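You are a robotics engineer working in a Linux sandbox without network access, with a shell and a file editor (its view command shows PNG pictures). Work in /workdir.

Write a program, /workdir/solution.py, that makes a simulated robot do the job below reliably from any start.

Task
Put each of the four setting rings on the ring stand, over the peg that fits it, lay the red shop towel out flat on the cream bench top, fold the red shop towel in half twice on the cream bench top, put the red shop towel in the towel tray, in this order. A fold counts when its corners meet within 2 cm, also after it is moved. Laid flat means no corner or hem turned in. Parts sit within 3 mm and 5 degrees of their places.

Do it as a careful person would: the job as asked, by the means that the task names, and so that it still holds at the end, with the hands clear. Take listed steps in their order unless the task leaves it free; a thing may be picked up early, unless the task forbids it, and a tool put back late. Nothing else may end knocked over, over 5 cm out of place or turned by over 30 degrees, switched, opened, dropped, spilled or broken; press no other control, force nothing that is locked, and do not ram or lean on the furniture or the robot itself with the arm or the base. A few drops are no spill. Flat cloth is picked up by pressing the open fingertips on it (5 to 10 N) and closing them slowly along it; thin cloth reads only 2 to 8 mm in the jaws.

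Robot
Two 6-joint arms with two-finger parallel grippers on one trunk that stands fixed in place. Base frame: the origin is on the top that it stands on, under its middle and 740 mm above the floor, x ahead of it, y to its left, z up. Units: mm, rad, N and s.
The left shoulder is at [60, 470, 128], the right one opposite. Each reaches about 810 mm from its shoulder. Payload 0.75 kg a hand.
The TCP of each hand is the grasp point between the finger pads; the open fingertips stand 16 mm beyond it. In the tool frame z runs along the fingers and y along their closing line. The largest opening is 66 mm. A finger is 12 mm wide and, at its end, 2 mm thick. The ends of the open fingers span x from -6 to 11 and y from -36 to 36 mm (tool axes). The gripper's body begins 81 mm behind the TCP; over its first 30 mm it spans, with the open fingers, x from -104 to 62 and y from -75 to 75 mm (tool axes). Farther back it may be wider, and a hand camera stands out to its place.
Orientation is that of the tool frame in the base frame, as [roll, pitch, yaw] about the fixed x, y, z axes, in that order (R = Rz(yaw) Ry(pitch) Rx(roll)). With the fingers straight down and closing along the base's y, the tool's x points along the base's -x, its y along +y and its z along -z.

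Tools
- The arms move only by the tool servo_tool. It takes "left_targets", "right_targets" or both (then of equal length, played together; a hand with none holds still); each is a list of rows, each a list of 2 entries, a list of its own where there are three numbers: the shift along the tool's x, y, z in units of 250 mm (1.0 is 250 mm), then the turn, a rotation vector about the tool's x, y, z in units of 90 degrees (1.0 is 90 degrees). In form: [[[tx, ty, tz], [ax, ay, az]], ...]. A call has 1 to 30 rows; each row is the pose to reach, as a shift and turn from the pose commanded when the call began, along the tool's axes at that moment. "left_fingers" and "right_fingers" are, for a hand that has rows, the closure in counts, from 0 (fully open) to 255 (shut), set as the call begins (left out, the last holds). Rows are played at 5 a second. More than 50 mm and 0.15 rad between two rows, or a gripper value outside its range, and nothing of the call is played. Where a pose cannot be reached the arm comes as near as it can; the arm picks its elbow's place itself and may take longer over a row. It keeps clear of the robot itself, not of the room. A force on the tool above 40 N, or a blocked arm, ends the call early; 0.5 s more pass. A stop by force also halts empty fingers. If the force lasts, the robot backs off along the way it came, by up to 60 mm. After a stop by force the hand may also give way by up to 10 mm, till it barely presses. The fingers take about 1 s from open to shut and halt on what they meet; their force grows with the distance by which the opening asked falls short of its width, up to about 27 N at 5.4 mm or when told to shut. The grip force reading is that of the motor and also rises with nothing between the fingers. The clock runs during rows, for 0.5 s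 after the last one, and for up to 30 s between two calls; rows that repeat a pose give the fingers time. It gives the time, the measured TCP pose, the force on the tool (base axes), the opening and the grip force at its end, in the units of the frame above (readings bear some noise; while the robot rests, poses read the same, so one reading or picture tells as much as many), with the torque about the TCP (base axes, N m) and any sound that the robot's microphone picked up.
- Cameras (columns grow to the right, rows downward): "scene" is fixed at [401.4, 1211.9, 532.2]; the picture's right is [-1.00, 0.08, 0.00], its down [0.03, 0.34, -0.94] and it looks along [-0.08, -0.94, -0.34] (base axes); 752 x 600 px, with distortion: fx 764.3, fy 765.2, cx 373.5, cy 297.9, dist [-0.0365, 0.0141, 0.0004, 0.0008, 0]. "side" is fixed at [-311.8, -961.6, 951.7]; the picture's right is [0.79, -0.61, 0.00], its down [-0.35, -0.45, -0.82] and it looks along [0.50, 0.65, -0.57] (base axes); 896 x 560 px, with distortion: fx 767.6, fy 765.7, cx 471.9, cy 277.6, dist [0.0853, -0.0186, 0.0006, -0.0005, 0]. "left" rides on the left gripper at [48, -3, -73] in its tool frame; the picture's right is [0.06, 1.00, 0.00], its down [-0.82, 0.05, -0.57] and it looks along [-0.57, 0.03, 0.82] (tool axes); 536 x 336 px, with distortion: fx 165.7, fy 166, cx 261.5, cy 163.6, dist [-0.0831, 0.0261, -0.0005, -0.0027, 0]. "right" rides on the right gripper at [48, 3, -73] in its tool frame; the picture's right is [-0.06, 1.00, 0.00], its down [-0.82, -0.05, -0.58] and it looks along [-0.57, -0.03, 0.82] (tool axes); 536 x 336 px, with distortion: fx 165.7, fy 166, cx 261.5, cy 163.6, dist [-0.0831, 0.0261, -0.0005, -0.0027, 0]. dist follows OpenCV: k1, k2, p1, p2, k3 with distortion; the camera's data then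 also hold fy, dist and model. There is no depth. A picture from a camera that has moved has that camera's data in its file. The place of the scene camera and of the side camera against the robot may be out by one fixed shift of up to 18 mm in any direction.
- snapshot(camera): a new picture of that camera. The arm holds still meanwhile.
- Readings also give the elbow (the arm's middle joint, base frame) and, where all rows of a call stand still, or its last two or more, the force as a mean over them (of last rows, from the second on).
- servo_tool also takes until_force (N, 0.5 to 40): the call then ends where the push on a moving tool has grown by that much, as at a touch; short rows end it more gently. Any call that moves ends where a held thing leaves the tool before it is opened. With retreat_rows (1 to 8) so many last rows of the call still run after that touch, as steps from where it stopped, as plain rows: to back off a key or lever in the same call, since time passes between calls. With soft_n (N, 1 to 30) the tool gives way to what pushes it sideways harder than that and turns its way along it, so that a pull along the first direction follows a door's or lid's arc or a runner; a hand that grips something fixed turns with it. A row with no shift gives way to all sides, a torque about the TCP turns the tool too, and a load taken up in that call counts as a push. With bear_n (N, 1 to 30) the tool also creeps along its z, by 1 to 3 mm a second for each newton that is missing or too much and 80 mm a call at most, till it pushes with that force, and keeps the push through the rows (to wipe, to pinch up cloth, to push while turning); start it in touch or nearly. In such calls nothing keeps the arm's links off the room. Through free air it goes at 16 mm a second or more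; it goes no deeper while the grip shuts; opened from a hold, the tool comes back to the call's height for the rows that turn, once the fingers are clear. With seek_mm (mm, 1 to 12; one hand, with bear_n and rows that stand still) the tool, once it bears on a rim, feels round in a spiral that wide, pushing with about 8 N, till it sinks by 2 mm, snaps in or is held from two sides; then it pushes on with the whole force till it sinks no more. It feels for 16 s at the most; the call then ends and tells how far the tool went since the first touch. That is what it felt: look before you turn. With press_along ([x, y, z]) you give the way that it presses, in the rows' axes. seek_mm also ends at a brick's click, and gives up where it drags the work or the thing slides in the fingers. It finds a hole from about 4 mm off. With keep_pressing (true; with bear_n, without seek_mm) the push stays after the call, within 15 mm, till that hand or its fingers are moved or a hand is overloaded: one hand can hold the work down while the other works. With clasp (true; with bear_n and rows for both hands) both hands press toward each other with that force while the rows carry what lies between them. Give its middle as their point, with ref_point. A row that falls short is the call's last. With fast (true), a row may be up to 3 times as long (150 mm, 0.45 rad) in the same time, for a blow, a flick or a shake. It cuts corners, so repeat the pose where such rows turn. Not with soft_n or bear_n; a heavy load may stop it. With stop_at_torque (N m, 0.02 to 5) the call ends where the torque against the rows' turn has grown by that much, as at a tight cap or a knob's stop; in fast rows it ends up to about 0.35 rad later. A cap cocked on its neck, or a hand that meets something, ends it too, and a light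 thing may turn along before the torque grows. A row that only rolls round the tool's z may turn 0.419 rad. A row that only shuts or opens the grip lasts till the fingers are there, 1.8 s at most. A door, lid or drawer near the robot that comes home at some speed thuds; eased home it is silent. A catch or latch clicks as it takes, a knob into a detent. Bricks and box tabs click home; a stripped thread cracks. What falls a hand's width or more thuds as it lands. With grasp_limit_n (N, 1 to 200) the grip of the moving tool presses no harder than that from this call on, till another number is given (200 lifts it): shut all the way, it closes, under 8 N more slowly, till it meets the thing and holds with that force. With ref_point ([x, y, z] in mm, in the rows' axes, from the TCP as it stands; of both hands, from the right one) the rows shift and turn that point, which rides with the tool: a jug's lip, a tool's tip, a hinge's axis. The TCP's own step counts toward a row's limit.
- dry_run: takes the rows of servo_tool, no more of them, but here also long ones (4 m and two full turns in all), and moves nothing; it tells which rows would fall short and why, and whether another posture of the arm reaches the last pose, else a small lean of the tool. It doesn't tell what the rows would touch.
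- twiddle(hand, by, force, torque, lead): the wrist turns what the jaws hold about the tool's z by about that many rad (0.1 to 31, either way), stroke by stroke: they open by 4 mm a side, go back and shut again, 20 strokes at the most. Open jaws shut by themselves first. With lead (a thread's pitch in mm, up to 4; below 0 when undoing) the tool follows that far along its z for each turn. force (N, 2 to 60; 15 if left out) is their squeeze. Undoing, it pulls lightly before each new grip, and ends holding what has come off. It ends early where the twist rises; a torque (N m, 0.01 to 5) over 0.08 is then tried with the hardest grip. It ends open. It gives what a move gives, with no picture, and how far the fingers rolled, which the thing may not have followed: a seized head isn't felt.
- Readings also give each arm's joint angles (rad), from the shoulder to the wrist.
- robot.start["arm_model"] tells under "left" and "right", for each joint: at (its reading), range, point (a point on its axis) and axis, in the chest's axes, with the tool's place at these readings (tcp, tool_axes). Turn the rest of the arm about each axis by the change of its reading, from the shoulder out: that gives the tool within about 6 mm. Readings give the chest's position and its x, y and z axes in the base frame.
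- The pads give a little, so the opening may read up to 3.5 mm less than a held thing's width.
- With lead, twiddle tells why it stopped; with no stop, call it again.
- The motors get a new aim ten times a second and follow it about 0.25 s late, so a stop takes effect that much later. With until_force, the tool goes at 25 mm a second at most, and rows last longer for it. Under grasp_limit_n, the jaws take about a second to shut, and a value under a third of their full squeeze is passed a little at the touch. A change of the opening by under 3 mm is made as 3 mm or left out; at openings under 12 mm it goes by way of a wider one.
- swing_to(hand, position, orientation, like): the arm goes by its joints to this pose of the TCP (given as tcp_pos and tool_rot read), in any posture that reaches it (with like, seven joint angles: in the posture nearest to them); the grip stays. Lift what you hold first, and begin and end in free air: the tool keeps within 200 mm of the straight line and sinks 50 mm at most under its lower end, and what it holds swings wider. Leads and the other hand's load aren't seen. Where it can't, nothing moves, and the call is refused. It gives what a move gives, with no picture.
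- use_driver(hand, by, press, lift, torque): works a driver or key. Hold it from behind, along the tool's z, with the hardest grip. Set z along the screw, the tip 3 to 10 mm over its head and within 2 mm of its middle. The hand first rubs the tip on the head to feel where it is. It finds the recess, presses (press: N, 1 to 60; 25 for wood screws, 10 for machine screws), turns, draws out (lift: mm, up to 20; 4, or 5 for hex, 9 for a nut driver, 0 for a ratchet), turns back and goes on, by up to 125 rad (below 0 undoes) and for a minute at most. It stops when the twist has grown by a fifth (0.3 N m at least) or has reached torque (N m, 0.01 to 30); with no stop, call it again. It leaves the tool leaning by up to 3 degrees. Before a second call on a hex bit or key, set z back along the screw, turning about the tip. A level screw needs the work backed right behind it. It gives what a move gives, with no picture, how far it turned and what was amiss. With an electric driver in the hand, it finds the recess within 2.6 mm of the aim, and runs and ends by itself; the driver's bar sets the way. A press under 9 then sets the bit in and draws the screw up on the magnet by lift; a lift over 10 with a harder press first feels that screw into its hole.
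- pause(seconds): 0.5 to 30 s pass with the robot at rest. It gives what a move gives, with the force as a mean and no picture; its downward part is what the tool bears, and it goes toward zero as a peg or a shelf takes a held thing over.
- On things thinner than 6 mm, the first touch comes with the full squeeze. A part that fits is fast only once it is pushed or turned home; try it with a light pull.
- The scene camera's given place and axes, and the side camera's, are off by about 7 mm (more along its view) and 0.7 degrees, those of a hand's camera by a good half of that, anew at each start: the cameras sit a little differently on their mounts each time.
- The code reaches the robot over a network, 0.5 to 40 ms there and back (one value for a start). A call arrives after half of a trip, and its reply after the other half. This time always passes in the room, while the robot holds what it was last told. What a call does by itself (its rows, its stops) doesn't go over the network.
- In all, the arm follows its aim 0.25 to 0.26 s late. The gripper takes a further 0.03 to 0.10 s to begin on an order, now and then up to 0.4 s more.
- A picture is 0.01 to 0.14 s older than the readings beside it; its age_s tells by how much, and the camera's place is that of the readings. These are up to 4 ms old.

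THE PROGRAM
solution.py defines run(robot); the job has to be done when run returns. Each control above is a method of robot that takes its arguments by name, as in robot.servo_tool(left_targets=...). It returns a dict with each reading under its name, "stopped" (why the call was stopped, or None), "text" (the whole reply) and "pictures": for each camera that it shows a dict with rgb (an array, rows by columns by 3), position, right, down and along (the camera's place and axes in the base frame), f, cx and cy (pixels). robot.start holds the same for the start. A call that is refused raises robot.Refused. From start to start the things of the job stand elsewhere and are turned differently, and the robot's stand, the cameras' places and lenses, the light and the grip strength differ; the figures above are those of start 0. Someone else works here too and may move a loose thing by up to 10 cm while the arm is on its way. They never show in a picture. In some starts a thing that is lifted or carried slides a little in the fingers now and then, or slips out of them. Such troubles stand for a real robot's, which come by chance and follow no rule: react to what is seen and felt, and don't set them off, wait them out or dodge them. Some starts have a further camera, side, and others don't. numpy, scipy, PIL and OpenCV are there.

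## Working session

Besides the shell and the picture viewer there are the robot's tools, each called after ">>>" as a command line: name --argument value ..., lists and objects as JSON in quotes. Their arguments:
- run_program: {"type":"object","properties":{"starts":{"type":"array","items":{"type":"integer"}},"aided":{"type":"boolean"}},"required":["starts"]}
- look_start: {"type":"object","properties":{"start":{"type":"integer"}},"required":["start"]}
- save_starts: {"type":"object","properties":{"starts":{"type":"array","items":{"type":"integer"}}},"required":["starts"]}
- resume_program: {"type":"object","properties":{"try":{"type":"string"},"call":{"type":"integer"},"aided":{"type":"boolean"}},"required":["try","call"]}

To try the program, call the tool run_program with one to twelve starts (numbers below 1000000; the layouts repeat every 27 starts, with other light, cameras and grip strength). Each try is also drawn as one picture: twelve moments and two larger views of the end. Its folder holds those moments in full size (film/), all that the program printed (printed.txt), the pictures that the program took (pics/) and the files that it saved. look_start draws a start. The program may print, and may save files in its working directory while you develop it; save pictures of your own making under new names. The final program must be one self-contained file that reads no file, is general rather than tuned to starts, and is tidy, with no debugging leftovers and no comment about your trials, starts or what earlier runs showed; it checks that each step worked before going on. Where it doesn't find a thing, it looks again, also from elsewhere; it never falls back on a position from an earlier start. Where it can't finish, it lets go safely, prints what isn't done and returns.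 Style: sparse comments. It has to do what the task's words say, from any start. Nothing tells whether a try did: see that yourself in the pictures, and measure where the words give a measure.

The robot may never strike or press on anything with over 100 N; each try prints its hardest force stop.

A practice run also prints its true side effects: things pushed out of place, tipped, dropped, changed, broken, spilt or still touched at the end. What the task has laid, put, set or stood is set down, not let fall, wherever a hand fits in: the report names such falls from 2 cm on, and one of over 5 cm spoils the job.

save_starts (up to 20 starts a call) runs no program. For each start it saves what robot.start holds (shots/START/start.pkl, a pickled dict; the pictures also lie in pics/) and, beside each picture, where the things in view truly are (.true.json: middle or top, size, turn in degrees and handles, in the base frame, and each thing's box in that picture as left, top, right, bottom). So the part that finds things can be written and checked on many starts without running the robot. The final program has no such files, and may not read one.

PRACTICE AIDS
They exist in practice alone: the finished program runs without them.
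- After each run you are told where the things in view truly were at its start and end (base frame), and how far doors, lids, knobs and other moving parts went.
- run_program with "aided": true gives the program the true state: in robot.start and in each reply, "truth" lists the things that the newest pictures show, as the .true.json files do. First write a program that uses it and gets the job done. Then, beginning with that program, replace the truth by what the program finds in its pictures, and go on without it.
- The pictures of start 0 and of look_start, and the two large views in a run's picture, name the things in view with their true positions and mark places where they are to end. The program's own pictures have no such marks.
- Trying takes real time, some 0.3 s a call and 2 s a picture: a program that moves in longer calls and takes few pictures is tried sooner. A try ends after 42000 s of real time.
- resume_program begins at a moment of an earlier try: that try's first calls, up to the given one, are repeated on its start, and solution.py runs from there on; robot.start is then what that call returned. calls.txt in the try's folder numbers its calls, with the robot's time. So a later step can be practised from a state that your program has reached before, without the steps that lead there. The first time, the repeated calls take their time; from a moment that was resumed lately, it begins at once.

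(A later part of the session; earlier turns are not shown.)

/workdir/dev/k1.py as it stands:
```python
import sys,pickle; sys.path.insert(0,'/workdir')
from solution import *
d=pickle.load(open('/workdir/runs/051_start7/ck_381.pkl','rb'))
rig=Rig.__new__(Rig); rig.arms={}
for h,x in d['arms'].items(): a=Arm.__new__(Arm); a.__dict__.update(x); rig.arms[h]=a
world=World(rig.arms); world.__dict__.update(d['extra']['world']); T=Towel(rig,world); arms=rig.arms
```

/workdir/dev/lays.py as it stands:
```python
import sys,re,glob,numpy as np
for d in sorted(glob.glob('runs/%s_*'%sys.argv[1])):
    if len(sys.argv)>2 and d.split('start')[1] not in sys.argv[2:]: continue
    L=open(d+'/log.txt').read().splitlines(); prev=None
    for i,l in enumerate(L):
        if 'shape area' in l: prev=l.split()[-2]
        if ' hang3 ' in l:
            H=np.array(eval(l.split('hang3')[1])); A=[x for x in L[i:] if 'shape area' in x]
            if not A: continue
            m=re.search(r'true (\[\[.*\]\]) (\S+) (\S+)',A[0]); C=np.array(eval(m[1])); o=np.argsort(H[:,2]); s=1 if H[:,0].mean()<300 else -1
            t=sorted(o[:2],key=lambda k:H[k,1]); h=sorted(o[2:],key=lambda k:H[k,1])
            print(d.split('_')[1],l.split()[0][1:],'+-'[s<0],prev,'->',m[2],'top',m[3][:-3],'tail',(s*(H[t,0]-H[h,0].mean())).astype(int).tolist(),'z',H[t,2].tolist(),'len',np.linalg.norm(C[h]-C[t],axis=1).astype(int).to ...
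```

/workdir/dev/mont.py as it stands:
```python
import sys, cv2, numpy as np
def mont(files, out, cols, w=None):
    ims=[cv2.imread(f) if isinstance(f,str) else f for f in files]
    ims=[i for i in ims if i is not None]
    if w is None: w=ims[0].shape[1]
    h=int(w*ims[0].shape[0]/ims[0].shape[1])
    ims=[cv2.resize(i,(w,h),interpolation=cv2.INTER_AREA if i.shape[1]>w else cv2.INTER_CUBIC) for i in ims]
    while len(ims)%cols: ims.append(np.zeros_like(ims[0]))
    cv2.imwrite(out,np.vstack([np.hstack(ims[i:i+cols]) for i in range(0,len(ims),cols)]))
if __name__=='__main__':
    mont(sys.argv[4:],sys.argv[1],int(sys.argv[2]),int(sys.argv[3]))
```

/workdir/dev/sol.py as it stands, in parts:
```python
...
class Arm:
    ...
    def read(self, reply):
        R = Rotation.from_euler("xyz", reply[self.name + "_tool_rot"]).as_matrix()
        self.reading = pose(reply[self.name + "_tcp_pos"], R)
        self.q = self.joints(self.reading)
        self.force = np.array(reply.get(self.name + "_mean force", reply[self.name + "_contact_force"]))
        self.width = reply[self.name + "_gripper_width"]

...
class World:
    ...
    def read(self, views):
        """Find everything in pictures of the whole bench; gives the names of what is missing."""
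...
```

>>> run_program --starts '[12,13,14,15,16,17,18,19,20,21,22,23]' --aided true

```text
start 12: the program ran to its end; ended at 1080 s after 566 calls; force stops 0; side effects: none; picture: runs/068_start12/film.png
truly, at the start (base frame, mm): ring stand middle [356.0, 209.0, 21.0], turned 67.0 degrees; tiny setting ring middle [425.0, -413.0, 8.0], turned 143.0 degrees; small setting ring middle [492.0, -37.0, 8.0], turned -123.0 degrees; middle setting ring middle [448.0, -207.0, 8.0], turned 24.0 degrees; large setting ring middle [394.0, -54.0, 8.0], turned -136.0 degrees; red shop towel middle [308.0, 477.0, 17.0], its own corners [[281.0, 460.0, 1.0], [249.0, 410.0, 25.0], [272.0, 445.0, 25.0], [355.0, 577.0, 1.0]], 26% lying open; cream bench top top [285.0, 80.0, 0.0], turned -90.0 degrees; towel tray top [270.0, -270.0, 4.0], turned -90.0 degrees; towel tray middle [270.0, -270.0, 15.0], turned -90.0 degrees
truly, at the end (base frame, mm): ring stand middle [363.0, 210.0, 21.0], turned 70.0 degrees; tiny setting ring middle [331.0, 124.0, 28.0], turned -165.0 degrees; small setting ring middle [350.0, 172.0, 28.0], turned -95.0 degrees; middle setting ring middle [369.0, 227.0, 28.0], turned 159.0 degrees; large setting ring middle [392.0, 289.0, 28.0], turned -165.0 degrees; red shop towel middle [245.0, 35.0, 4.0], its own corners [[411.0, -106.0, 1.0], [319.0, 84.0, 1.0], [102.0, 201.0, 1.0], [106.0, -110.0, 1.0]], 83% lying open; cream bench top top [285.0, 80.0, 0.0], turned -90.0 degrees; towel tray top [270.0, -270.0, 4.0], turned -90.0 degrees; towel tray middle [270.0, -270.0, 15.0], turned -90.0 degrees
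Stopped: the towel doesn't lie flat
Not done: the towel laid flat, the towel folded twice, the towel in the tray

start 13: the program ran to its end; ended at 1392 s after 753 calls; force stops 0; side effects: none; picture: runs/068_start13/film.png
truly, at the start (base frame, mm): ring stand middle [579.0, 304.0, 21.0], turned -146.0 degrees; tiny setting ring middle [404.0, -546.0, 8.0], turned -106.0 degrees; small setting ring middle [540.0, -369.0, 8.0], turned -37.0 degrees; middle setting ring middle [526.0, -223.0, 8.0], turned -151.0 degrees; large setting ring middle [652.0, -296.0, 8.0], turned -109.0 degrees; red shop towel middle [265.0, 337.0, 17.0], its own corners [[238.0, 333.0, 1.0], [201.0, 272.0, 7.0], [188.0, 291.0, 29.0], [381.0, 425.0, 1.0]], 24% lying open; cream bench top top [335.0, 30.0, 0.0], turned -90.0 degrees; towel tray top [320.0, -320.0, 4.0], turned -90.0 degrees; towel tray middle [320.0, -320.0, 15.0], turned -90.0 degrees
truly, at the end (base frame, mm): ring stand middle [579.0, 313.0, 21.0], turned -144.0 degrees; tiny setting ring middle [653.0, 367.0, 28.0], turned -34.0 degrees; small setting ring middle [612.0, 336.0, 28.0], turned 135.0 degrees; middle setting ring middle [564.0, 302.0, 28.0], turned -56.0 degrees; large setting ring middle [511.0, 263.0, 28.0], turned -29.0 degrees; red shop towel middle [251.0, 46.0, 2.0], its own corners [[102.0, -115.0, 5.0], [109.0, 181.0, 9.0], [405.0, 208.0, 6.0], [384.0, -82.0, 1.0]], 96% lying open; cream bench top top [335.0, 30.0, 0.0], turned -90.0 degrees; towel tray top [320.0, -320.0, 4.0], turned -90.0 degrees; towel tray middle [320.0, -320.0, 15.0], turned -90.0 degrees
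Stopped: the towel doesn't lie flat
Not done: the towel laid flat, the towel folded twice, the towel in the tray

start 14: the program ran to its end; ended at 803 s after 448 calls; force stops 0; side effects: none; picture: runs/068_start14/film.png
truly, at the start (base frame, mm): ring stand middle [573.0, 317.0, 21.0], turned -172.0 degrees; tiny setting ring middle [362.0, -146.0, 8.0], turned 79.0 degrees; small setting ring middle [640.0, -104.0, 8.0], turned 159.0 degrees; middle setting ring middle [424.0, -32.0, 8.0], turned -3.0 degrees; large setting ring middle [457.0, 54.0, 8.0], turned -129.0 degrees; red shop towel middle [324.0, 411.0, 18.0], its own corners [[305.0, 405.0, 1.0], [264.0, 354.0, 17.0], [282.0, 340.0, 18.0], [361.0, 525.0, 1.0]], 25% lying open; cream bench top top [335.0, 30.0, 0.0], turned -90.0 degrees; towel tray top [320.0, -320.0, 4.0], turned -90.0 degrees; towel tray middle [320.0, -320.0, 15.0], turned -90.0 degrees
truly, at the end (base frame, mm): ring stand middle [579.0, 317.0, 21.0], turned -172.0 degrees; tiny setting ring middle [671.0, 329.0, 28.0], turned 144.0 degrees; small setting ring middle [619.0, 322.0, 28.0], turned -129.0 degrees; middle setting ring middle [561.0, 314.0, 28.0], turned 61.0 degrees; large setting ring middle [496.0, 304.0, 28.0], turned -89.0 degrees; red shop towel middle [317.0, -335.0, 10.0], its own corners [[238.0, -271.0, 5.0], [238.0, -265.0, 18.0], [239.0, -259.0, 14.0], [270.0, -276.0, 9.0]], 26% lying open; cream bench top top [335.0, 30.0, 0.0], turned -90.0 degrees; towel tray top [320.0, -320.0, 4.0], turned -90.0 degrees; towel tray middle [320.0, -320.0, 15.0], turned -90.0 degrees
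Done.

start 15: the program ran to its end; ended at 688 s after 401 calls; force stops 0; side effects: none; picture: runs/068_start15/film.png
truly, at the start (base frame, mm): ring stand middle [294.0, 37.0, 21.0], turned 118.0 degrees; tiny setting ring middle [432.0, 148.0, 8.0], turned 42.0 degrees; small setting ring middle [487.0, -57.0, 8.0], turned 115.0 degrees; middle setting ring middle [557.0, -210.0, 8.0], turned -77.0 degrees; large setting ring middle [508.0, -344.0, 8.0], turned -176.0 degrees; red shop towel middle [280.0, 382.0, 17.0], its own corners [[258.0, 382.0, 1.0], [204.0, 349.0, 18.0], [221.0, 331.0, 17.0], [372.0, 470.0, 1.0]], 27% lying open; cream bench top top [335.0, 30.0, 0.0], turned -90.0 degrees; towel tray top [320.0, -320.0, 4.0], turned -90.0 degrees; towel tray middle [320.0, -320.0, 15.0], turned -90.0 degrees
truly, at the end (base frame, mm): ring stand middle [299.0, 37.0, 21.0], turned 105.0 degrees; tiny setting ring middle [324.0, -51.0, 28.0], turned 0.0 degrees; small setting ring middle [310.0, -1.0, 28.0], turned 173.0 degrees; middle setting ring middle [294.0, 54.0, 28.0], turned 51.0 degrees; large setting ring middle [277.0, 118.0, 28.0], turned -120.0 degrees; red shop towel middle [318.0, -334.0, 8.0], its own corners [[243.0, -265.0, 5.0], [249.0, -256.0, 7.0], [240.0, -258.0, 7.0], [242.0, -259.0, 9.0]], 26% lying open; cream bench top top [335.0, 30.0, 0.0], turned -90.0 degrees; towel tray top [320.0, -320.0, 4.0], turned -90.0 degrees; towel tray middle [320.0, -320.0, 15.0], turned -90.0 degrees
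Done.

start 16: the program ran to its end; ended at 1254 s after 677 calls; force stops 0; side effects: none; picture: runs/068_start16/film.png
truly, at the start (base frame, mm): ring stand middle [538.0, 333.0, 21.0], turned 70.0 degrees; tiny setting ring middle [508.0, -317.0, 8.0], turned 37.0 degrees; small setting ring middle [585.0, -272.0, 8.0], turned 72.0 degrees; middle setting ring middle [445.0, -54.0, 8.0], turned -118.0 degrees; large setting ring middle [519.0, 147.0, 8.0], turned 161.0 degrees; red shop towel middle [343.0, 358.0, 15.0], its own corners [[314.0, 357.0, 1.0], [281.0, 300.0, 24.0], [309.0, 297.0, 8.0], [411.0, 414.0, 1.0]], 30% lying open; cream bench top top [335.0, 30.0, 0.0], turned -90.0 degrees; towel tray top [320.0, -320.0, 4.0], turned -90.0 degrees; towel tray middle [320.0, -320.0, 15.0], turned -90.0 degrees
truly, at the end (base frame, mm): ring stand middle [545.0, 341.0, 21.0], turned 69.0 degrees; tiny setting ring middle [511.0, 256.0, 28.0], turned 110.0 degrees; small setting ring middle [530.0, 304.0, 28.0], turned 78.0 degrees; middle setting ring middle [551.0, 358.0, 28.0], turned 10.0 degrees; large setting ring middle [576.0, 419.0, 28.0], turned -90.0 degrees; red shop towel middle [359.0, 39.0, 2.0], its own corners [[195.0, 187.0, 4.0], [502.0, 189.0, 3.0], [524.0, -112.0, 1.0], [222.0, -115.0, 14.0]], 98% lying open; cream bench top top [335.0, 30.0, 0.0], turned -90.0 degrees; towel tray top [320.0, -320.0, 4.0], turned -90.0 degrees; towel tray middle [320.0, -320.0, 15.0], turned -90.0 degrees
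Stopped: the towel doesn't lie flat
Not done: the towel laid flat, the towel folded twice, the towel in the tray

start 17: the program ran to its end; ended at 1044 s after 567 calls; force stops 0; side effects: none; picture: runs/068_start17/film.png
truly, at the start (base frame, mm): ring stand middle [483.0, 320.0, 21.0], turned 65.0 degrees; tiny setting ring middle [462.0, 51.0, 8.0], turned -40.0 degrees; small setting ring middle [549.0, -250.0, 8.0], turned -149.0 degrees; middle setting ring middle [446.0, -177.0, 8.0], turned -134.0 degrees; large setting ring middle [526.0, -44.0, 8.0], turned 6.0 degrees; red shop towel middle [286.0, 497.0, 20.0], its own corners [[275.0, 479.0, 1.0], [241.0, 425.0, 17.0], [220.0, 427.0, 24.0], [325.0, 624.0, 1.0]], 23% lying open; cream bench top top [285.0, 80.0, 0.0], turned -90.0 degrees; towel tray top [270.0, -270.0, 4.0], turned -90.0 degrees; towel tray middle [270.0, -270.0, 15.0], turned -90.0 degrees
truly, at the end (base frame, mm): ring stand middle [488.0, 329.0, 21.0], turned 66.0 degrees; tiny setting ring middle [451.0, 245.0, 28.0], turned -22.0 degrees; small setting ring middle [472.0, 292.0, 28.0], turned -77.0 degrees; middle setting ring middle [495.0, 345.0, 28.0], turned 18.0 degrees; large setting ring middle [522.0, 406.0, 28.0], turned 157.0 degrees; red shop towel middle [247.0, 53.0, 2.0], its own corners [[422.0, -80.0, 1.0], [125.0, -108.0, 12.0], [68.0, 184.0, 1.0], [315.0, 163.0, 1.0]], 95% lying open; cream bench top top [285.0, 80.0, 0.0], turned -90.0 degrees; towel tray top [270.0, -270.0, 4.0], turned -90.0 degrees; towel tray middle [270.0, -270.0, 15.0], turned -90.0 degrees
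Stopped: the towel doesn't lie flat
Not done: the towel laid flat, the towel folded twice, the towel in the tray

start 18: the program ran to its end; ended at 2832 s after 1393 calls; force stops 0; side effects: none; picture: runs/068_start18/film.png
truly, at the start (base frame, mm): ring stand middle [573.0, 352.0, 21.0], turned 25.0 degrees; tiny setting ring middle [565.0, -458.0, 8.0], turned 111.0 degrees; small setting ring middle [625.0, -298.0, 8.0], turned -117.0 degrees; middle setting ring middle [292.0, -130.0, 8.0], turned 80.0 degrees; large setting ring middle [575.0, 195.0, 8.0], turned 143.0 degrees; red shop towel middle [279.0, 414.0, 19.0], its own corners [[271.0, 399.0, 1.0], [239.0, 345.0, 12.0], [203.0, 372.0, 10.0], [316.0, 544.0, 1.0]], 22% lying open; cream bench top top [335.0, 30.0, 0.0], turned -90.0 degrees; towel tray top [320.0, -320.0, 4.0], turned -90.0 degrees; towel tray middle [320.0, -320.0, 15.0], turned -90.0 degrees
truly, at the end (base frame, mm): ring stand middle [574.0, 352.0, 21.0], turned 26.0 degrees; tiny setting ring middle [491.0, 312.0, 28.0], turned -142.0 degrees; small setting ring middle [538.0, 334.0, 28.0], turned -29.0 degrees; middle setting ring middle [591.0, 359.0, 28.0], turned 143.0 degrees; large setting ring middle [650.0, 388.0, 28.0], turned -154.0 degrees; red shop towel middle [321.0, -337.0, 9.0], its own corners [[248.0, -257.0, 5.0], [254.0, -256.0, 7.0], [251.0, -257.0, 15.0], [246.0, -268.0, 6.0]], 25% lying open; cream bench top top [335.0, 30.0, 0.0], turned -90.0 degrees; towel tray top [320.0, -320.0, 4.0], turned -90.0 degrees; towel tray middle [320.0, -320.0, 15.0], turned -90.0 degrees
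Done.

start 19: the program ran to its end; ended at 1351 s after 717 calls; force stops 0; side effects: none; picture: runs/068_start19/film.png
truly, at the start (base frame, mm): ring stand middle [371.0, 213.0, 21.0], turned 6.0 degrees; tiny setting ring middle [543.0, 116.0, 8.0], turned -30.0 degrees; small setting ring middle [431.0, -515.0, 8.0], turned 133.0 degrees; middle setting ring middle [575.0, -254.0, 8.0], turned -36.0 degrees; large setting ring middle [575.0, -30.0, 8.0], turned 75.0 degrees; red shop towel middle [353.0, 409.0, 18.0], its own corners [[331.0, 401.0, 1.0], [292.0, 363.0, 20.0], [311.0, 360.0, 20.0], [396.0, 514.0, 1.0]], 24% lying open; cream bench top top [335.0, 30.0, 0.0], turned -90.0 degrees; towel tray top [320.0, -320.0, 4.0], turned -90.0 degrees; towel tray middle [320.0, -320.0, 15.0], turned -90.0 degrees
truly, at the end (base frame, mm): ring stand middle [380.0, 215.0, 21.0], turned 6.0 degrees; tiny setting ring middle [288.0, 205.0, 28.0], turned -22.0 degrees; small setting ring middle [340.0, 210.0, 28.0], turned -99.0 degrees; middle setting ring middle [397.0, 217.0, 28.0], turned 68.0 degrees; large setting ring middle [464.0, 224.0, 28.0], turned 145.0 degrees; red shop towel middle [255.0, 39.0, 4.0], its own corners [[123.0, -131.0, 1.0], [407.0, -77.0, 1.0], [340.0, 175.0, 15.0], [100.0, 171.0, 1.0]], 85% lying open; cream bench top top [335.0, 30.0, 0.0], turned -90.0 degrees; towel tray top [320.0, -320.0, 4.0], turned -90.0 degrees; towel tray middle [320.0, -320.0, 15.0], turned -90.0 degrees
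Stopped: the towel doesn't lie flat
Not done: the towel laid flat, the towel folded twice, the towel in the tray

start 20: the program ran to its end; ended at 1391 s after 742 calls; force stops 0; side effects: none; picture: runs/068_start20/film.png
truly, at the start (base frame, mm): ring stand middle [503.0, 234.0, 21.0], turned -163.0 degrees; tiny setting ring middle [499.0, -49.0, 8.0], turned -135.0 degrees; small setting ring middle [593.0, -524.0, 8.0], turned 49.0 degrees; middle setting ring middle [654.0, -288.0, 8.0], turned 2.0 degrees; large setting ring middle [409.0, -54.0, 8.0], turned 29.0 degrees; red shop towel middle [304.0, 338.0, 19.0], its own corners [[285.0, 335.0, 1.0], [226.0, 296.0, 17.0], [253.0, 272.0, 10.0], [363.0, 387.0, 2.0]], 23% lying open; cream bench top top [335.0, 30.0, 0.0], turned -90.0 degrees; towel tray top [320.0, -320.0, 4.0], turned -90.0 degrees; towel tray middle [320.0, -320.0, 15.0], turned -90.0 degrees
truly, at the end (base frame, mm): ring stand middle [510.0, 242.0, 21.0], turned -165.0 degrees; tiny setting ring middle [599.0, 266.0, 28.0], turned 175.0 degrees; small setting ring middle [549.0, 252.0, 28.0], turned 167.0 degrees; middle setting ring middle [492.0, 237.0, 28.0], turned 59.0 degrees; large setting ring middle [429.0, 220.0, 28.0], turned 95.0 degrees; red shop towel middle [420.0, 32.0, 4.0], its own corners [[409.0, -110.0, 4.0], [503.0, 144.0, 2.0], [275.0, 171.0, 9.0], [343.0, -111.0, 1.0]], 66% lying open; cream bench top top [335.0, 30.0, 0.0], turned -90.0 degrees; towel tray top [320.0, -320.0, 4.0], turned -90.0 degrees; towel tray middle [320.0, -320.0, 15.0], turned -90.0 degrees
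Stopped: the towel doesn't lie flat
Not done: the towel laid flat, the towel folded twice, the towel in the tray

start 21: the program ran to its end; ended at 886 s after 543 calls; force stops 0; side effects: none; picture: runs/068_start21/film.png
truly, at the start (base frame, mm): ring stand middle [521.0, 284.0, 21.0], turned -60.0 degrees; tiny setting ring middle [607.0, 20.0, 8.0], turned -121.0 degrees; small setting ring middle [561.0, -173.0, 8.0], turned 176.0 degrees; middle setting ring middle [539.0, -287.0, 8.0], turned 64.0 degrees; large setting ring middle [554.0, -81.0, 8.0], turned -105.0 degrees; red shop towel middle [285.0, 348.0, 17.0], its own corners [[265.0, 345.0, 1.0], [212.0, 300.0, 18.0], [229.0, 296.0, 18.0], [356.0, 419.0, 1.0]], 26% lying open; cream bench top top [335.0, 30.0, 0.0], turned -90.0 degrees; towel tray top [320.0, -320.0, 4.0], turned -90.0 degrees; towel tray middle [320.0, -320.0, 15.0], turned -90.0 degrees
truly, at the end (base frame, mm): ring stand middle [524.0, 287.0, 21.0], turned -47.0 degrees; tiny setting ring middle [461.0, 354.0, 28.0], turned -11.0 degrees; small setting ring middle [497.0, 316.0, 28.0], turned -130.0 degrees; middle setting ring middle [536.0, 274.0, 28.0], turned 122.0 degrees; large setting ring middle [582.0, 225.0, 28.0], turned 85.0 degrees; red shop towel middle [321.0, -331.0, 8.0], its own corners [[248.0, -254.0, 6.0], [252.0, -254.0, 5.0], [246.0, -260.0, 5.0], [260.0, -274.0, 23.0]], 26% lying open; cream bench top top [335.0, 30.0, 0.0], turned -90.0 degrees; towel tray top [320.0, -320.0, 4.0], turned -90.0 degrees; towel tray middle [320.0, -320.0, 15.0], turned -90.0 degrees
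Done.

start 22: the program ran to its end; ended at 1002 s after 520 calls; force stops 0; side effects: none; picture: runs/068_start22/film.png
truly, at the start (base frame, mm): ring stand middle [526.0, 300.0, 21.0], turned -2.0 degrees; tiny setting ring middle [491.0, -150.0, 8.0], turned 160.0 degrees; small setting ring middle [490.0, 10.0, 8.0], turned 19.0 degrees; middle setting ring middle [600.0, -405.0, 8.0], turned 69.0 degrees; large setting ring middle [342.0, -21.0, 8.0], turned -117.0 degrees; red shop towel middle [278.0, 352.0, 21.0], its own corners [[262.0, 347.0, 1.0], [256.0, 238.0, 1.0], [205.0, 307.0, 15.0], [350.0, 415.0, 1.0]], 22% lying open; cream bench top top [335.0, 30.0, 0.0], turned -90.0 degrees; towel tray top [320.0, -320.0, 4.0], turned -90.0 degrees; towel tray middle [320.0, -320.0, 15.0], turned -90.0 degrees
truly, at the end (base frame, mm): ring stand middle [527.0, 300.0, 21.0], turned -2.0 degrees; tiny setting ring middle [435.0, 303.0, 28.0], turned -115.0 degrees; small setting ring middle [487.0, 301.0, 28.0], turned 56.0 degrees; middle setting ring middle [545.0, 299.0, 28.0], turned -178.0 degrees; large setting ring middle [611.0, 297.0, 28.0], turned -75.0 degrees; red shop towel middle [241.0, 28.0, 4.0], its own corners [[89.0, 175.0, 16.0], [383.0, 160.0, 1.0], [388.0, -134.0, 1.0], [104.0, -94.0, 11.0]], 90% lying open; cream bench top top [335.0, 30.0, 0.0], turned -90.0 degrees; towel tray top [320.0, -320.0, 4.0], turned -90.0 degrees; towel tray middle [320.0, -320.0, 15.0], turned -90.0 degrees
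Stopped: the towel doesn't lie flat
Not done: the towel laid flat, the towel folded twice, the towel in the tray

start 23: the program ran to its end; ended at 1742 s after 907 calls; force stops 0; side effects: none; picture: runs/068_start23/film.png
truly, at the start (base frame, mm): ring stand middle [454.0, 226.0, 21.0], turned -171.0 degrees; tiny setting ring middle [264.0, 53.0, 8.0], turned 59.0 degrees; small setting ring middle [599.0, -303.0, 8.0], turned -109.0 degrees; middle setting ring middle [489.0, -220.0, 8.0], turned -102.0 degrees; large setting ring middle [391.0, 38.0, 8.0], turned -53.0 degrees; red shop towel middle [265.0, 500.0, 18.0], its own corners [[247.0, 488.0, 1.0], [215.0, 438.0, 16.0], [224.0, 410.0, 2.0], [343.0, 608.0, 1.0]], 25% lying open; cream bench top top [285.0, 80.0, 0.0], turned -90.0 degrees; towel tray top [270.0, -270.0, 4.0], turned -90.0 degrees; towel tray middle [270.0, -270.0, 15.0], turned -90.0 degrees
truly, at the end (base frame, mm): ring stand middle [459.0, 230.0, 21.0], turned -178.0 degrees; tiny setting ring middle [551.0, 233.0, 28.0], turned 90.0 degrees; small setting ring middle [499.0, 231.0, 28.0], turned -81.0 degrees; middle setting ring middle [441.0, 229.0, 28.0], turned -43.0 degrees; large setting ring middle [374.0, 228.0, 28.0], turned -37.0 degrees; red shop towel middle [240.0, 32.0, 2.0], its own corners [[397.0, -117.0, 7.0], [383.0, 189.0, 13.0], [85.0, 185.0, 1.0], [118.0, -96.0, 1.0]], 97% lying open; cream bench top top [285.0, 80.0, 0.0], turned -90.0 degrees; towel tray top [270.0, -270.0, 4.0], turned -90.0 degrees; towel tray middle [270.0, -270.0, 15.0], turned -90.0 degrees
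Stopped: the towel doesn't lie flat
Not done: the towel laid flat, the towel folded twice, the towel in the tray
```

```bash
cd /workdir; sed -i "s/        if ' hang3 ' in l:/        if '  lay ' in l: kind=l.split()[3][0]\n        if ' hang3 ' in l:/; s/'+-'\[s<0\],prev/'+-'[s<0]+kind,prev/; s/prev=None/prev=None; kind=''/; s/'lead',C\[h,0\].tolist(),C\[h,2\].tolist()/'z',C[h,2].tolist()+C[t,2].tolist()/" dev/lays.py; cat runs/068_*/log.txt | grep TROUBLE | sed 's/^[^]]*]//; s/stopped.*hand)//' | cut -c1-60 | sort | uniq -c; python3 dev/lays.py 068 12 16 17 19 22 | tr -d ','; python3 dev/mont.py /tmp/m.png 10 150 $(for s in 12 16 17 19 22; do ls runs/068_start$s/*shape.png | tail -10; done)
```

```text
     12  TROUBLE : the held thing left the tool; the commanded pose 
      3  TROUBLE missed the small ring
     14  TROUBLE the fingers didn't catch the towel
      1  TROUBLE the middle ring has moved
start12 346 +p 0.48 -> 0.44 top 41 tail [-3 -52] z [134 217] len [103 104] z [2 1 1 3] wid 218 191
start12 368 +p 0.44 -> 0.47 top 41 tail [-5 -18] z [198 161] len [244 298] z [5 1 1 1] wid 97 44
start12 417 -p 0.58 -> 0.97 top 11 tail [-17 -30] z [47 51] len [272 312] z [1 1 1 8] wid 269 307
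start12 439 +p 0.97 -> 0.99 top 14 tail [18 -10] z [65 34] len [298 311] z [1 1 1 1] wid 306 280
start12 461 -f 0.99 -> 0.85 top 27 tail [-8 9] z [73 38] len [232 249] z [2 3 27 1] wid 304 292
start12 478 +p 0.85 -> 1.00 top 19 tail [-17 -19] z [43 61] len [305 292] z [16 1 1 19] wid 298 306
start12 500 -f 1.00 -> 0.92 top 12 tail [21 22] z [55 71] len [264 250] z [12 6 1 1] wid 296 314
start12 517 +p 0.92 -> 0.98 top 15 tail [4 -5] z [59 54] len [304 277] z [1 1 1 1] wid 292 301
start12 539 -p 0.98 -> 0.99 top 12 tail [8 27] z [48 72] len [306 273] z [1 1 1 1] wid 311 288
start16 333 -p 0.54 -> 0.98 top 15 tail [-10 -31] z [53 43] len [309 274] z [5 2 1 1] wid 300 308
start16 355 +f 0.98 -> 0.81 top 28 tail [5 20] z [54 77] len [242 223] z [20 5 1 1] wid 281 314
start16 372 -p 0.81 -> 0.98 top 13 tail [2 -16] z [38 54] len [309 296] z [1 1 8 13] wid 311 299
start16 458 -p 0.76 -> 0.98 top 9 tail [12 14] z [62 64] len [292 308] z [9 1 1 1] wid 299 308
start16 480 +f 0.98 -> 0.87 top 18 tail [-11 -27] z [54 61] len [264 228] z [16 16 8 17] wid 289 309
start16 511 -p 0.85 -> 0.92 top 19 tail [-9 -29] z [82 57] len [235 311] z [2 1 1 10] wid 311 299
start16 533 +f 0.92 -> 0.78 top 27 tail [-5 18] z [110 64] len [174 227] z [3 3 13 1] wid 304 303
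start16 550 -p 0.78 -> 0.97 top 17 tail [-14 -12] z [54 63] len [295 302] z [15 1 1 17] wid 298 307
start16 572 +f 0.97 -> 0.87 top 19 tail [15 19] z [63 62] len [270 215] z [12 16 3 1] wid 291 305
start16 589 +p 0.87 -> 0.79 top 19 tail [4 11] z [92 85] len [208 193] z [19 17 1 1] wid 295 310
start16 611 -f 0.79 -> 0.89 top 25 tail [-27 -18] z [85 42] len [191 306] z [2 3 1 18] wid 283 310
start16 647 +p 0.88 -> 0.98 top 14 tail [-11 -5] z [69 38] len [302 307] z [1 3 14 4] wid 301 303
start17 351 -p 0.50 -> 0.51 top 34 tail [-59 -19] z [53 216] len [375 164] z [1 11 1 2] wid 176 106
start17 387 -p 0.53 -> 0.84 top 22 tail [-17 -38] z [78 41] len [269 277] z [9 1 4 4] wid 254 305
start17 423 +p 0.83 -> 0.86 top 26 tail [-28 8] z [51 68] len [295 297] z [26 2 6 1] wid 268 281
start17 445 -f 0.86 -> 0.90 top 21 tail [19 3] z [56 72] len [289 239] z [16 11 1 13] wid 279 302
start17 462 +p 0.90 -> 0.97 top 15 tail [-27 -13] z [73 59] len [285 308] z [1 13 12 1] wid 305 299
start17 484 -f 0.97 -> 0.89 top 20 tail [42 22] z [66 53] len [240 252] z [11 16 6 3] wid 302 301
start17 501 +p 0.89 -> 0.99 top 11 tail [-11 -6] z [48 66] len [294 308] z [1 7 8 1] wid 287 309
start17 523 -f 0.99 -> 0.78 top 29 tail [37 38] z [61 60] len [178 253] z [13 20 4 13] wid 298 294
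start17 540 -p 0.78 -> 0.95 top 17 tail [-6 42] z [33 99] len [298 247] z [12 1 1 1] wid 297 265
start19 381 +p 0.47 -> 0.51 top 40 tail [24 32] z [241 161] len [87 147] z [32 10 3 1] wid 183 252
start19 406 -p 0.51 -> 0.97 top 17 tail [-74 -36] z [70 52] len [296 307] z [17 1 13 5] wid 308 309
start19 447 +p 0.50 -> 0.49 top 28 tail [-28 -8] z [211 143] len [289 300] z [1 1 25 1] wid 16 67
start19 469 -p 0.49 -> 0.45 top 35 tail [-15 13] z [288 140] len [285 227] z [1 1 7 10] wid 21 158
start19 518 +p 0.45 -> 0.54 top 29 tail [4 33] z [155 146] len [92 71] z [11 1 1 1] wid 289 261
start19 540 +p 0.54 -> 0.55 top 28 tail [23 35] z [120 200] len [115 53] z [13 2 1 1] wid 295 257
start19 562 +p 0.55 -> 0.58 top 35 tail [5 46] z [98 194] len [175 55] z [23 6 1 2] wid 300 262
start19 584 -p 0.58 -> 0.71 top 23 tail [-34 -33] z [66 75] len [305 267] z [23 1 2 1] wid 170 124
start19 609 -p 0.71 -> 0.76 top 21 tail [35 -18] z [85 134] len [196 163] z [3 7 1 1] wid 311 280
start19 631 +f 0.76 -> 0.75 top 25 tail [-18 8] z [75 146] len [265 208] z [1 1 23 2] wid 308 288
start19 648 -p 0.75 -> 0.96 top 15 tail [24 -7] z [53 41] len [275 308] z [13 1 1 5] wid 283 313
start19 670 +f 0.96 -> 0.92 top 24 tail [-14 8] z [65 42] len [251 298] z [14 19 7 1] wid 261 315
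start19 690 -p 0.92 -> 0.95 top 18 tail [-3 -22] z [56 58] len [288 307] z [1 1 1 9] wid 301 291
start22 292 +p 0.41 -> 0.38 top 38 tail [-13 14] z [128 216] len [184 97] z [27 9 1 1] wid 263 68
start22 354 +p 0.42 -> 0.49 top 35 tail [-16 -31] z [190 73] len [110 235] z [6 20 1 1] wid 265 218
start22 376 +p 0.49 -> 0.53 top 28 tail [-26 -32] z [188 79] len [90 220] z [1 11 4 1] wid 263 199
start22 398 -p 0.53 -> 0.66 top 38 tail [-29 -31] z [105 91] len [182 265] z [7 20 1 14] wid 278 173
start22 434 -p 0.66 -> 0.68 top 31 tail [23 -28] z [131 75] len [136 249] z [4 5 1 8] wid 285 242
start22 456 -p 0.68 -> 0.65 top 25 tail [43 1] z [146 80] len [77 233] z [1 6 1 9] wid 282 250
start22 504 -p 0.53 -> 0.90 top 28 tail [-25 -13] z [55 70] len [286 294] z [11 16 1 1] wid 269 294
```

View /tmp/m.png

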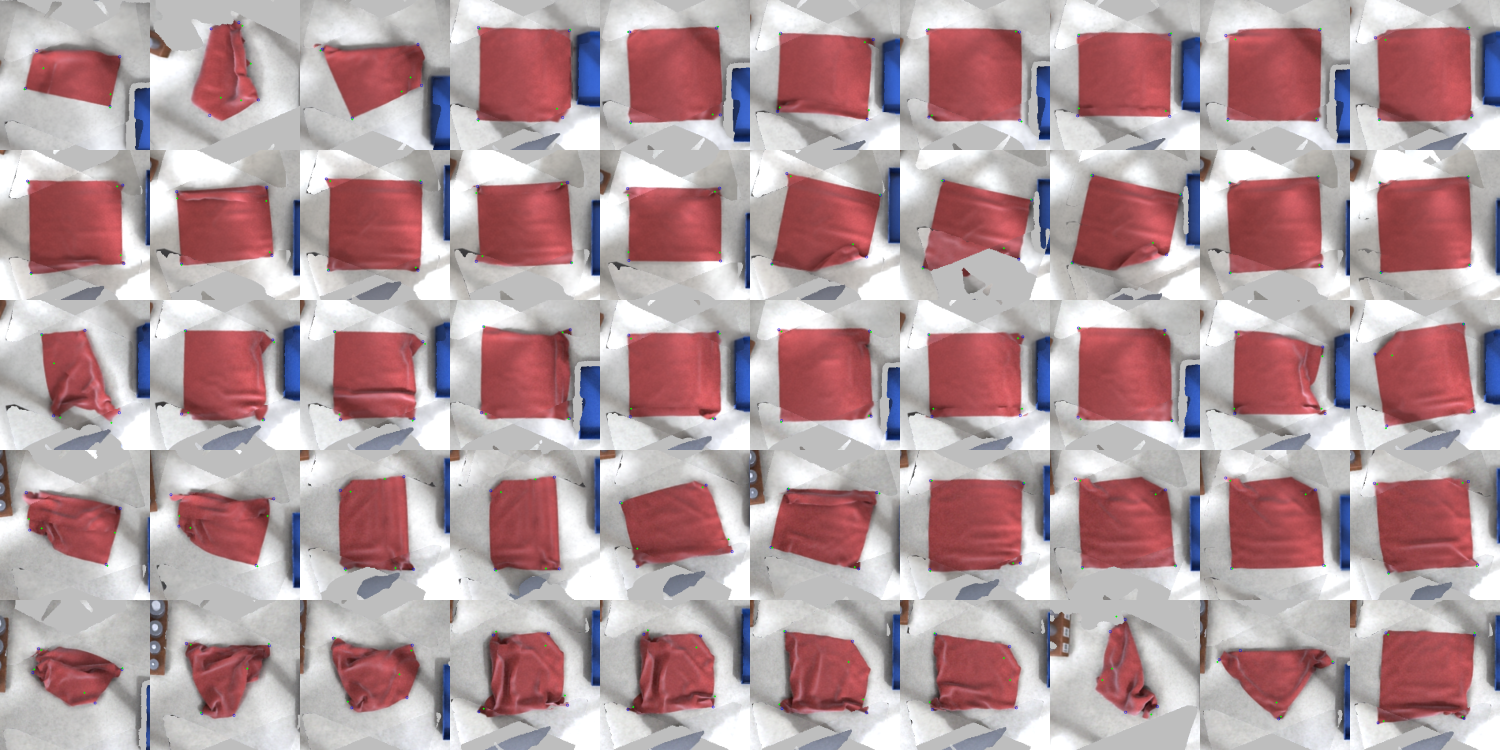

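```bash
cd /workdir && grep -h "STAGE" runs/068_start{13,14,15,18,19,20,21,23}/log.txt | cut -c1-190 | tr -d ',' | sed 's/STAGE//; s/area [0-9.]*//' | head -44; grep -n "KEEP" runs/068_start16/log.txt | head -6; cat > /tmp/k.py <<'E'
exec(open('/workdir/dev/k1.py').read()); print(world.low,world.high)
E
python3 /tmp/k.py
```

```text
[443 751s]  flat near [310 307 298 298] max 441 open 0.97 | seen [304 310 312 308] lacks 13 strays 9  | [[220 -141 4] [528 -109 1] [503 197 1] [206 172 1]]
[459 784s]  step1 near [19 19 18 18] max 324 open 0.50 | seen [155 321 153 315] lacks 15 strays 13  | [[227 -127 3] [221 -109 1] [231 197 7] [220 183 2]]
[475 820s]  step2 near [6 15 15 6] max 24 open 0.27 | seen [160 173 159 154] lacks 16 strays 21  | [[230 164 4] [243 180 1] [239 181 15] [226 164 8]]
[394 694s]  flat near [294 304 289 289] max 446 open 0.98 | seen [305 314 312 312] lacks 11 strays 9  | [[130 -119 1] [120 192 3] [423 217 3] [420 -72 17]]
[410 726s]  step1 near [55 40 40 55] max 319 open 0.49 | seen [158 312 156 315] lacks 7 strays 6  | [[215 -126 1] [215 185 11] [253 191 1] [255 -88 3]]
[426 763s]  step2 near [15 8 8 34] max 39 open 0.27 | seen [159 157 158 161] lacks 10 strays 7  | [[218 162 1] [217 175 9] [222 181 6] [252 159 4]]
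[444 796s]  step3 near [14 7 7 33] max 36 open 0.26 | seen [155 166 161 161] lacks 4 strays 3  | [[238 -271 5] [238 -265 18] [239 -259 14] [270 -276 9]]
[311 517s]  flat near [313 311 311 313] max 446 open 0.99 | seen [311 317 312 304] lacks 6 strays 4  | [[93 -121 1] [406 -132 2] [414 179 1] [101 194 1]]
[327 550s]  step1 near [6 6 8 8] max 318 open 0.50 | seen [157 317 157 311] lacks 4 strays 3  | [[214 -126 2] [220 -127 1] [228 190 1] [220 191 2]]
[343 584s]  step2 near [11 13 4 4] max 16 open 0.27 | seen [153 154 158 166] lacks 11 strays 8  | [[227 167 1] [234 179 3] [221 176 2] [218 176 4]]
[361 618s]  step3 near [7 8 3 3] max 11 open 0.26 | seen [158 161 154 162] lacks 3 strays 2  | [[243 -265 5] [249 -256 7] [240 -258 7] [242 -259 9]]
[365 608s]  flat near [304 304 303 303] max 438 open 0.98 | seen [304 317 311 304] lacks 11 strays 8  | [[218 -116 9] [522 -117 1] [517 192 6] [214 194 1]]
[381 642s]  step1 near [27 27 17 17] max 328 open 0.51 | seen [152 332 154 313] lacks 23 strays 308  | [[235 -131 6] [214 -114 1] [224 197 5] [220 181 2]]
[403 686s]  flat near [308 308 312 312] max 444 open 1.00 | seen [309 317 312 307] lacks 6 strays 6  | [[123 -138 2] [430 -108 1] [407 203 1] [96 176 1]]
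[419 720s]  step1 near [17 17 15 15] max 326 open 0.51 | seen [159 326 152 310] lacks 14 strays 14  | [[239 -136 3] [227 -124 2] [226 190 4] [217 179 1]]
[485 846s]  flat near [311 311 313 313] max 446 open 1.00 | seen [309 315 316 310] lacks 9 strays 7  | [[406 -124 1] [95 -124 1] [94 194 4] [407 190 4]]
[501 879s]  step1 near [12 12 9 9] max 322 open 0.52 | seen [158 321 160 309] lacks 7 strays 4  | [[229 -127 1] [218 -124 4] [220 195 3] [227 190 1]]
[517 915s]  step2 near [31 16 16 31] max 77 open 0.28 | seen [179 163 155 163] lacks 19 strays 71  | [[279 176 1] [233 167 1] [221 177 2] [293 204 1]]
[596 1104s]  flat near [305 305 308 305] max 439 open 0.98 | seen [311 312 312 305] lacks 7 strays 7  | [[403 190 5] [98 190 1] [99 -126 1] [407 -115 1]]
[612 1137s]  step1 near [8 8 18 18] max 322 open 0.49 | seen [146 317 157 306] lacks 10 strays 11  | [[230 193 1] [223 189 3] [218 -129 1] [234 -120 3]]
[628 1172s]  step2 near [11 14 14 11] max 41 open 0.27 | seen [165 159 151 178] lacks 21 strays 26  | [[229 174 1] [202 158 1] [214 165 3] [240 174 1]]
[762 1477s]  flat near [308 308 308 310] max 441 open 0.98 | seen [314 313 311 303] lacks 7 strays 10  | [[406 -127 8] [410 181 1] [102 193 1] [96 -123 1]]
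[778 1510s]  step1 near [24 14 14 24] max 315 open 0.49 | seen [155 310 157 307] lacks 8 strays 7  | [[214 -120 1] [224 173 1] [221 187 1] [237 -128 1]]
[794 1546s]  step2 near [24 36 22 22] max 76 open 0.28 | seen [176 167 152 168] lacks 22 strays 62  | [[273 186 7] [298 211 1] [230 176 1] [252 175 3]]
[889 1776s]  flat near [306 306 309 312] max 441 open 0.98 | seen [306 313 312 309] lacks 3 strays 9  | [[90 195 1] [396 209 9] [418 -99 6] [107 -119 4]]
[905 1810s]  step1 near [9 9 13 13] max 319 open 0.51 | seen [160 317 157 307] lacks 7 strays 6  | [[220 197 1] [227 191 1] [226 -122 1] [216 -119 9]]
[921 1850s]  step2 near [13 29 29 13] max 95 open 0.31 | seen [165 147 189 207] lacks 36 strays 308  | [[219 160 2] [305 200 8] [308 172 1] [226 171 1]]
[1114 2271s]  flat near [297 307 305 297] max 439 open 0.96 | seen [304 312 307 310] lacks 5 strays 7  | [[212 -145 14] [211 162 19] [517 170 2] [509 -134 19]
[1130 2305s]  step1 near [56 38 38 56] max 347 open 0.52 | seen [147 335 171 318] lacks 32 strays 48  | [[252 -139 9] [229 171 21] [231 207 8] [224 -91 1]]
[1213 2472s]  flat near [304 307 301 301] max 442 open 0.98 | seen [315 312 304 307] lacks 5 strays 10  | [[203 -116 8] [220 195 12] [527 185 1] [507 -115 15]
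[1229 2506s]  step1 near [32 21 21 32] max 330 open 0.51 | seen [153 328 154 309] lacks 11 strays 29  | [[237 -133 4] [222 180 11] [228 197 1] [243 -102 1]]
[1339 2721s]  flat near [312 311 311 313] max 447 open 0.99 | seen [312 314 313 310] lacks 5 strays 7  | [[409 -129 1] [407 183 6] [96 190 1] [96 -126 1]]
[1355 2754s]  step1 near [3 12 12 3] max 319 open 0.49 | seen [163 316 153 310] lacks 8 strays 7  | [[218 -129 2] [227 187 1] [216 190 5] [217 -126 2]]
[1371 2791s]  step2 near [6 6 8 8] max 12 open 0.26 | seen [158 159 153 154] lacks 9 strays 6  | [[227 178 2] [233 180 3] [229 176 9] [227 170 1]]
[1389 2825s]  step3 near [6 6 9 11] max 15 open 0.25 | seen [156 165 153 161] lacks 4 strays 4  | [[248 -257 5] [254 -256 7] [251 -257 15] [246 -268 6]]
[421 739s]  flat near [308 308 297 297] max 435 open 0.97 | seen [314 317 309 303] lacks 11 strays 12  | [[91 171 1] [398 147 5] [372 -161 13] [76 -137 17]]
[437 772s]  step1 near [16 16 35 35] max 327 open 0.50 | seen [156 321 154 310] lacks 15 strays 20  | [[234 197 1] [223 185 1] [225 -130 1] [216 -109 27]]
[392 652s]  flat near [300 306 294 294] max 439 open 0.98 | seen [309 308 311 312] lacks 4 strays 10  | [[422 160 1] [386 -148 8] [82 -118 1] [123 172 21]]
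[408 684s]  step1 near [28 4 4 28] max 317 open 0.51 | seen [158 310 158 314] lacks 8 strays 7  | [[220 192 3] [224 -122 1] [222 -125 2] [227 172 22]]
[424 721s]  step2 near [7 5 5 37] max 40 open 0.27 | seen [163 162 153 164] lacks 16 strays 15  | [[220 179 7] [225 176 4] [225 171 2] [217 144 26]]
[442 754s]  step3 near [5 5 6 34] max 36 open 0.27 | seen [164 164 156 164] lacks 11 strays 21  | [[248 -258 11] [252 -257 8] [250 -262 6] [251 -285 31]]
[413 681s]  flat near [300 312 294 294] max 441 open 0.99 | seen [310 314 311 312] lacks 5 strays 9  | [[404 222 6] [436 -88 1] [122 -117 1] [108 176 14]]
[429 714s]  step1 near [26 8 8 26] max 316 open 0.51 | seen [157 312 158 315] lacks 9 strays 6  | [[224 198 1] [226 -118 1] [219 -115 1] [230 177 15]]
[445 750s]  step2 near [5 5 13 22] max 30 open 0.26 | seen [153 155 154 159] lacks 5 strays 3  | [[224 183 1] [229 181 1] [223 170 1] [233 161 19]]
87:[205 324s] KEEP rings
97:[218 352s] KEEP aside
113:[306 499s] KEEP spread
126:[317 524s] KEEP spread
140:[339 570s] KEEP spread
154:[359 613s] KEEP spread
[ -60. -598.] [742. 644.]
```

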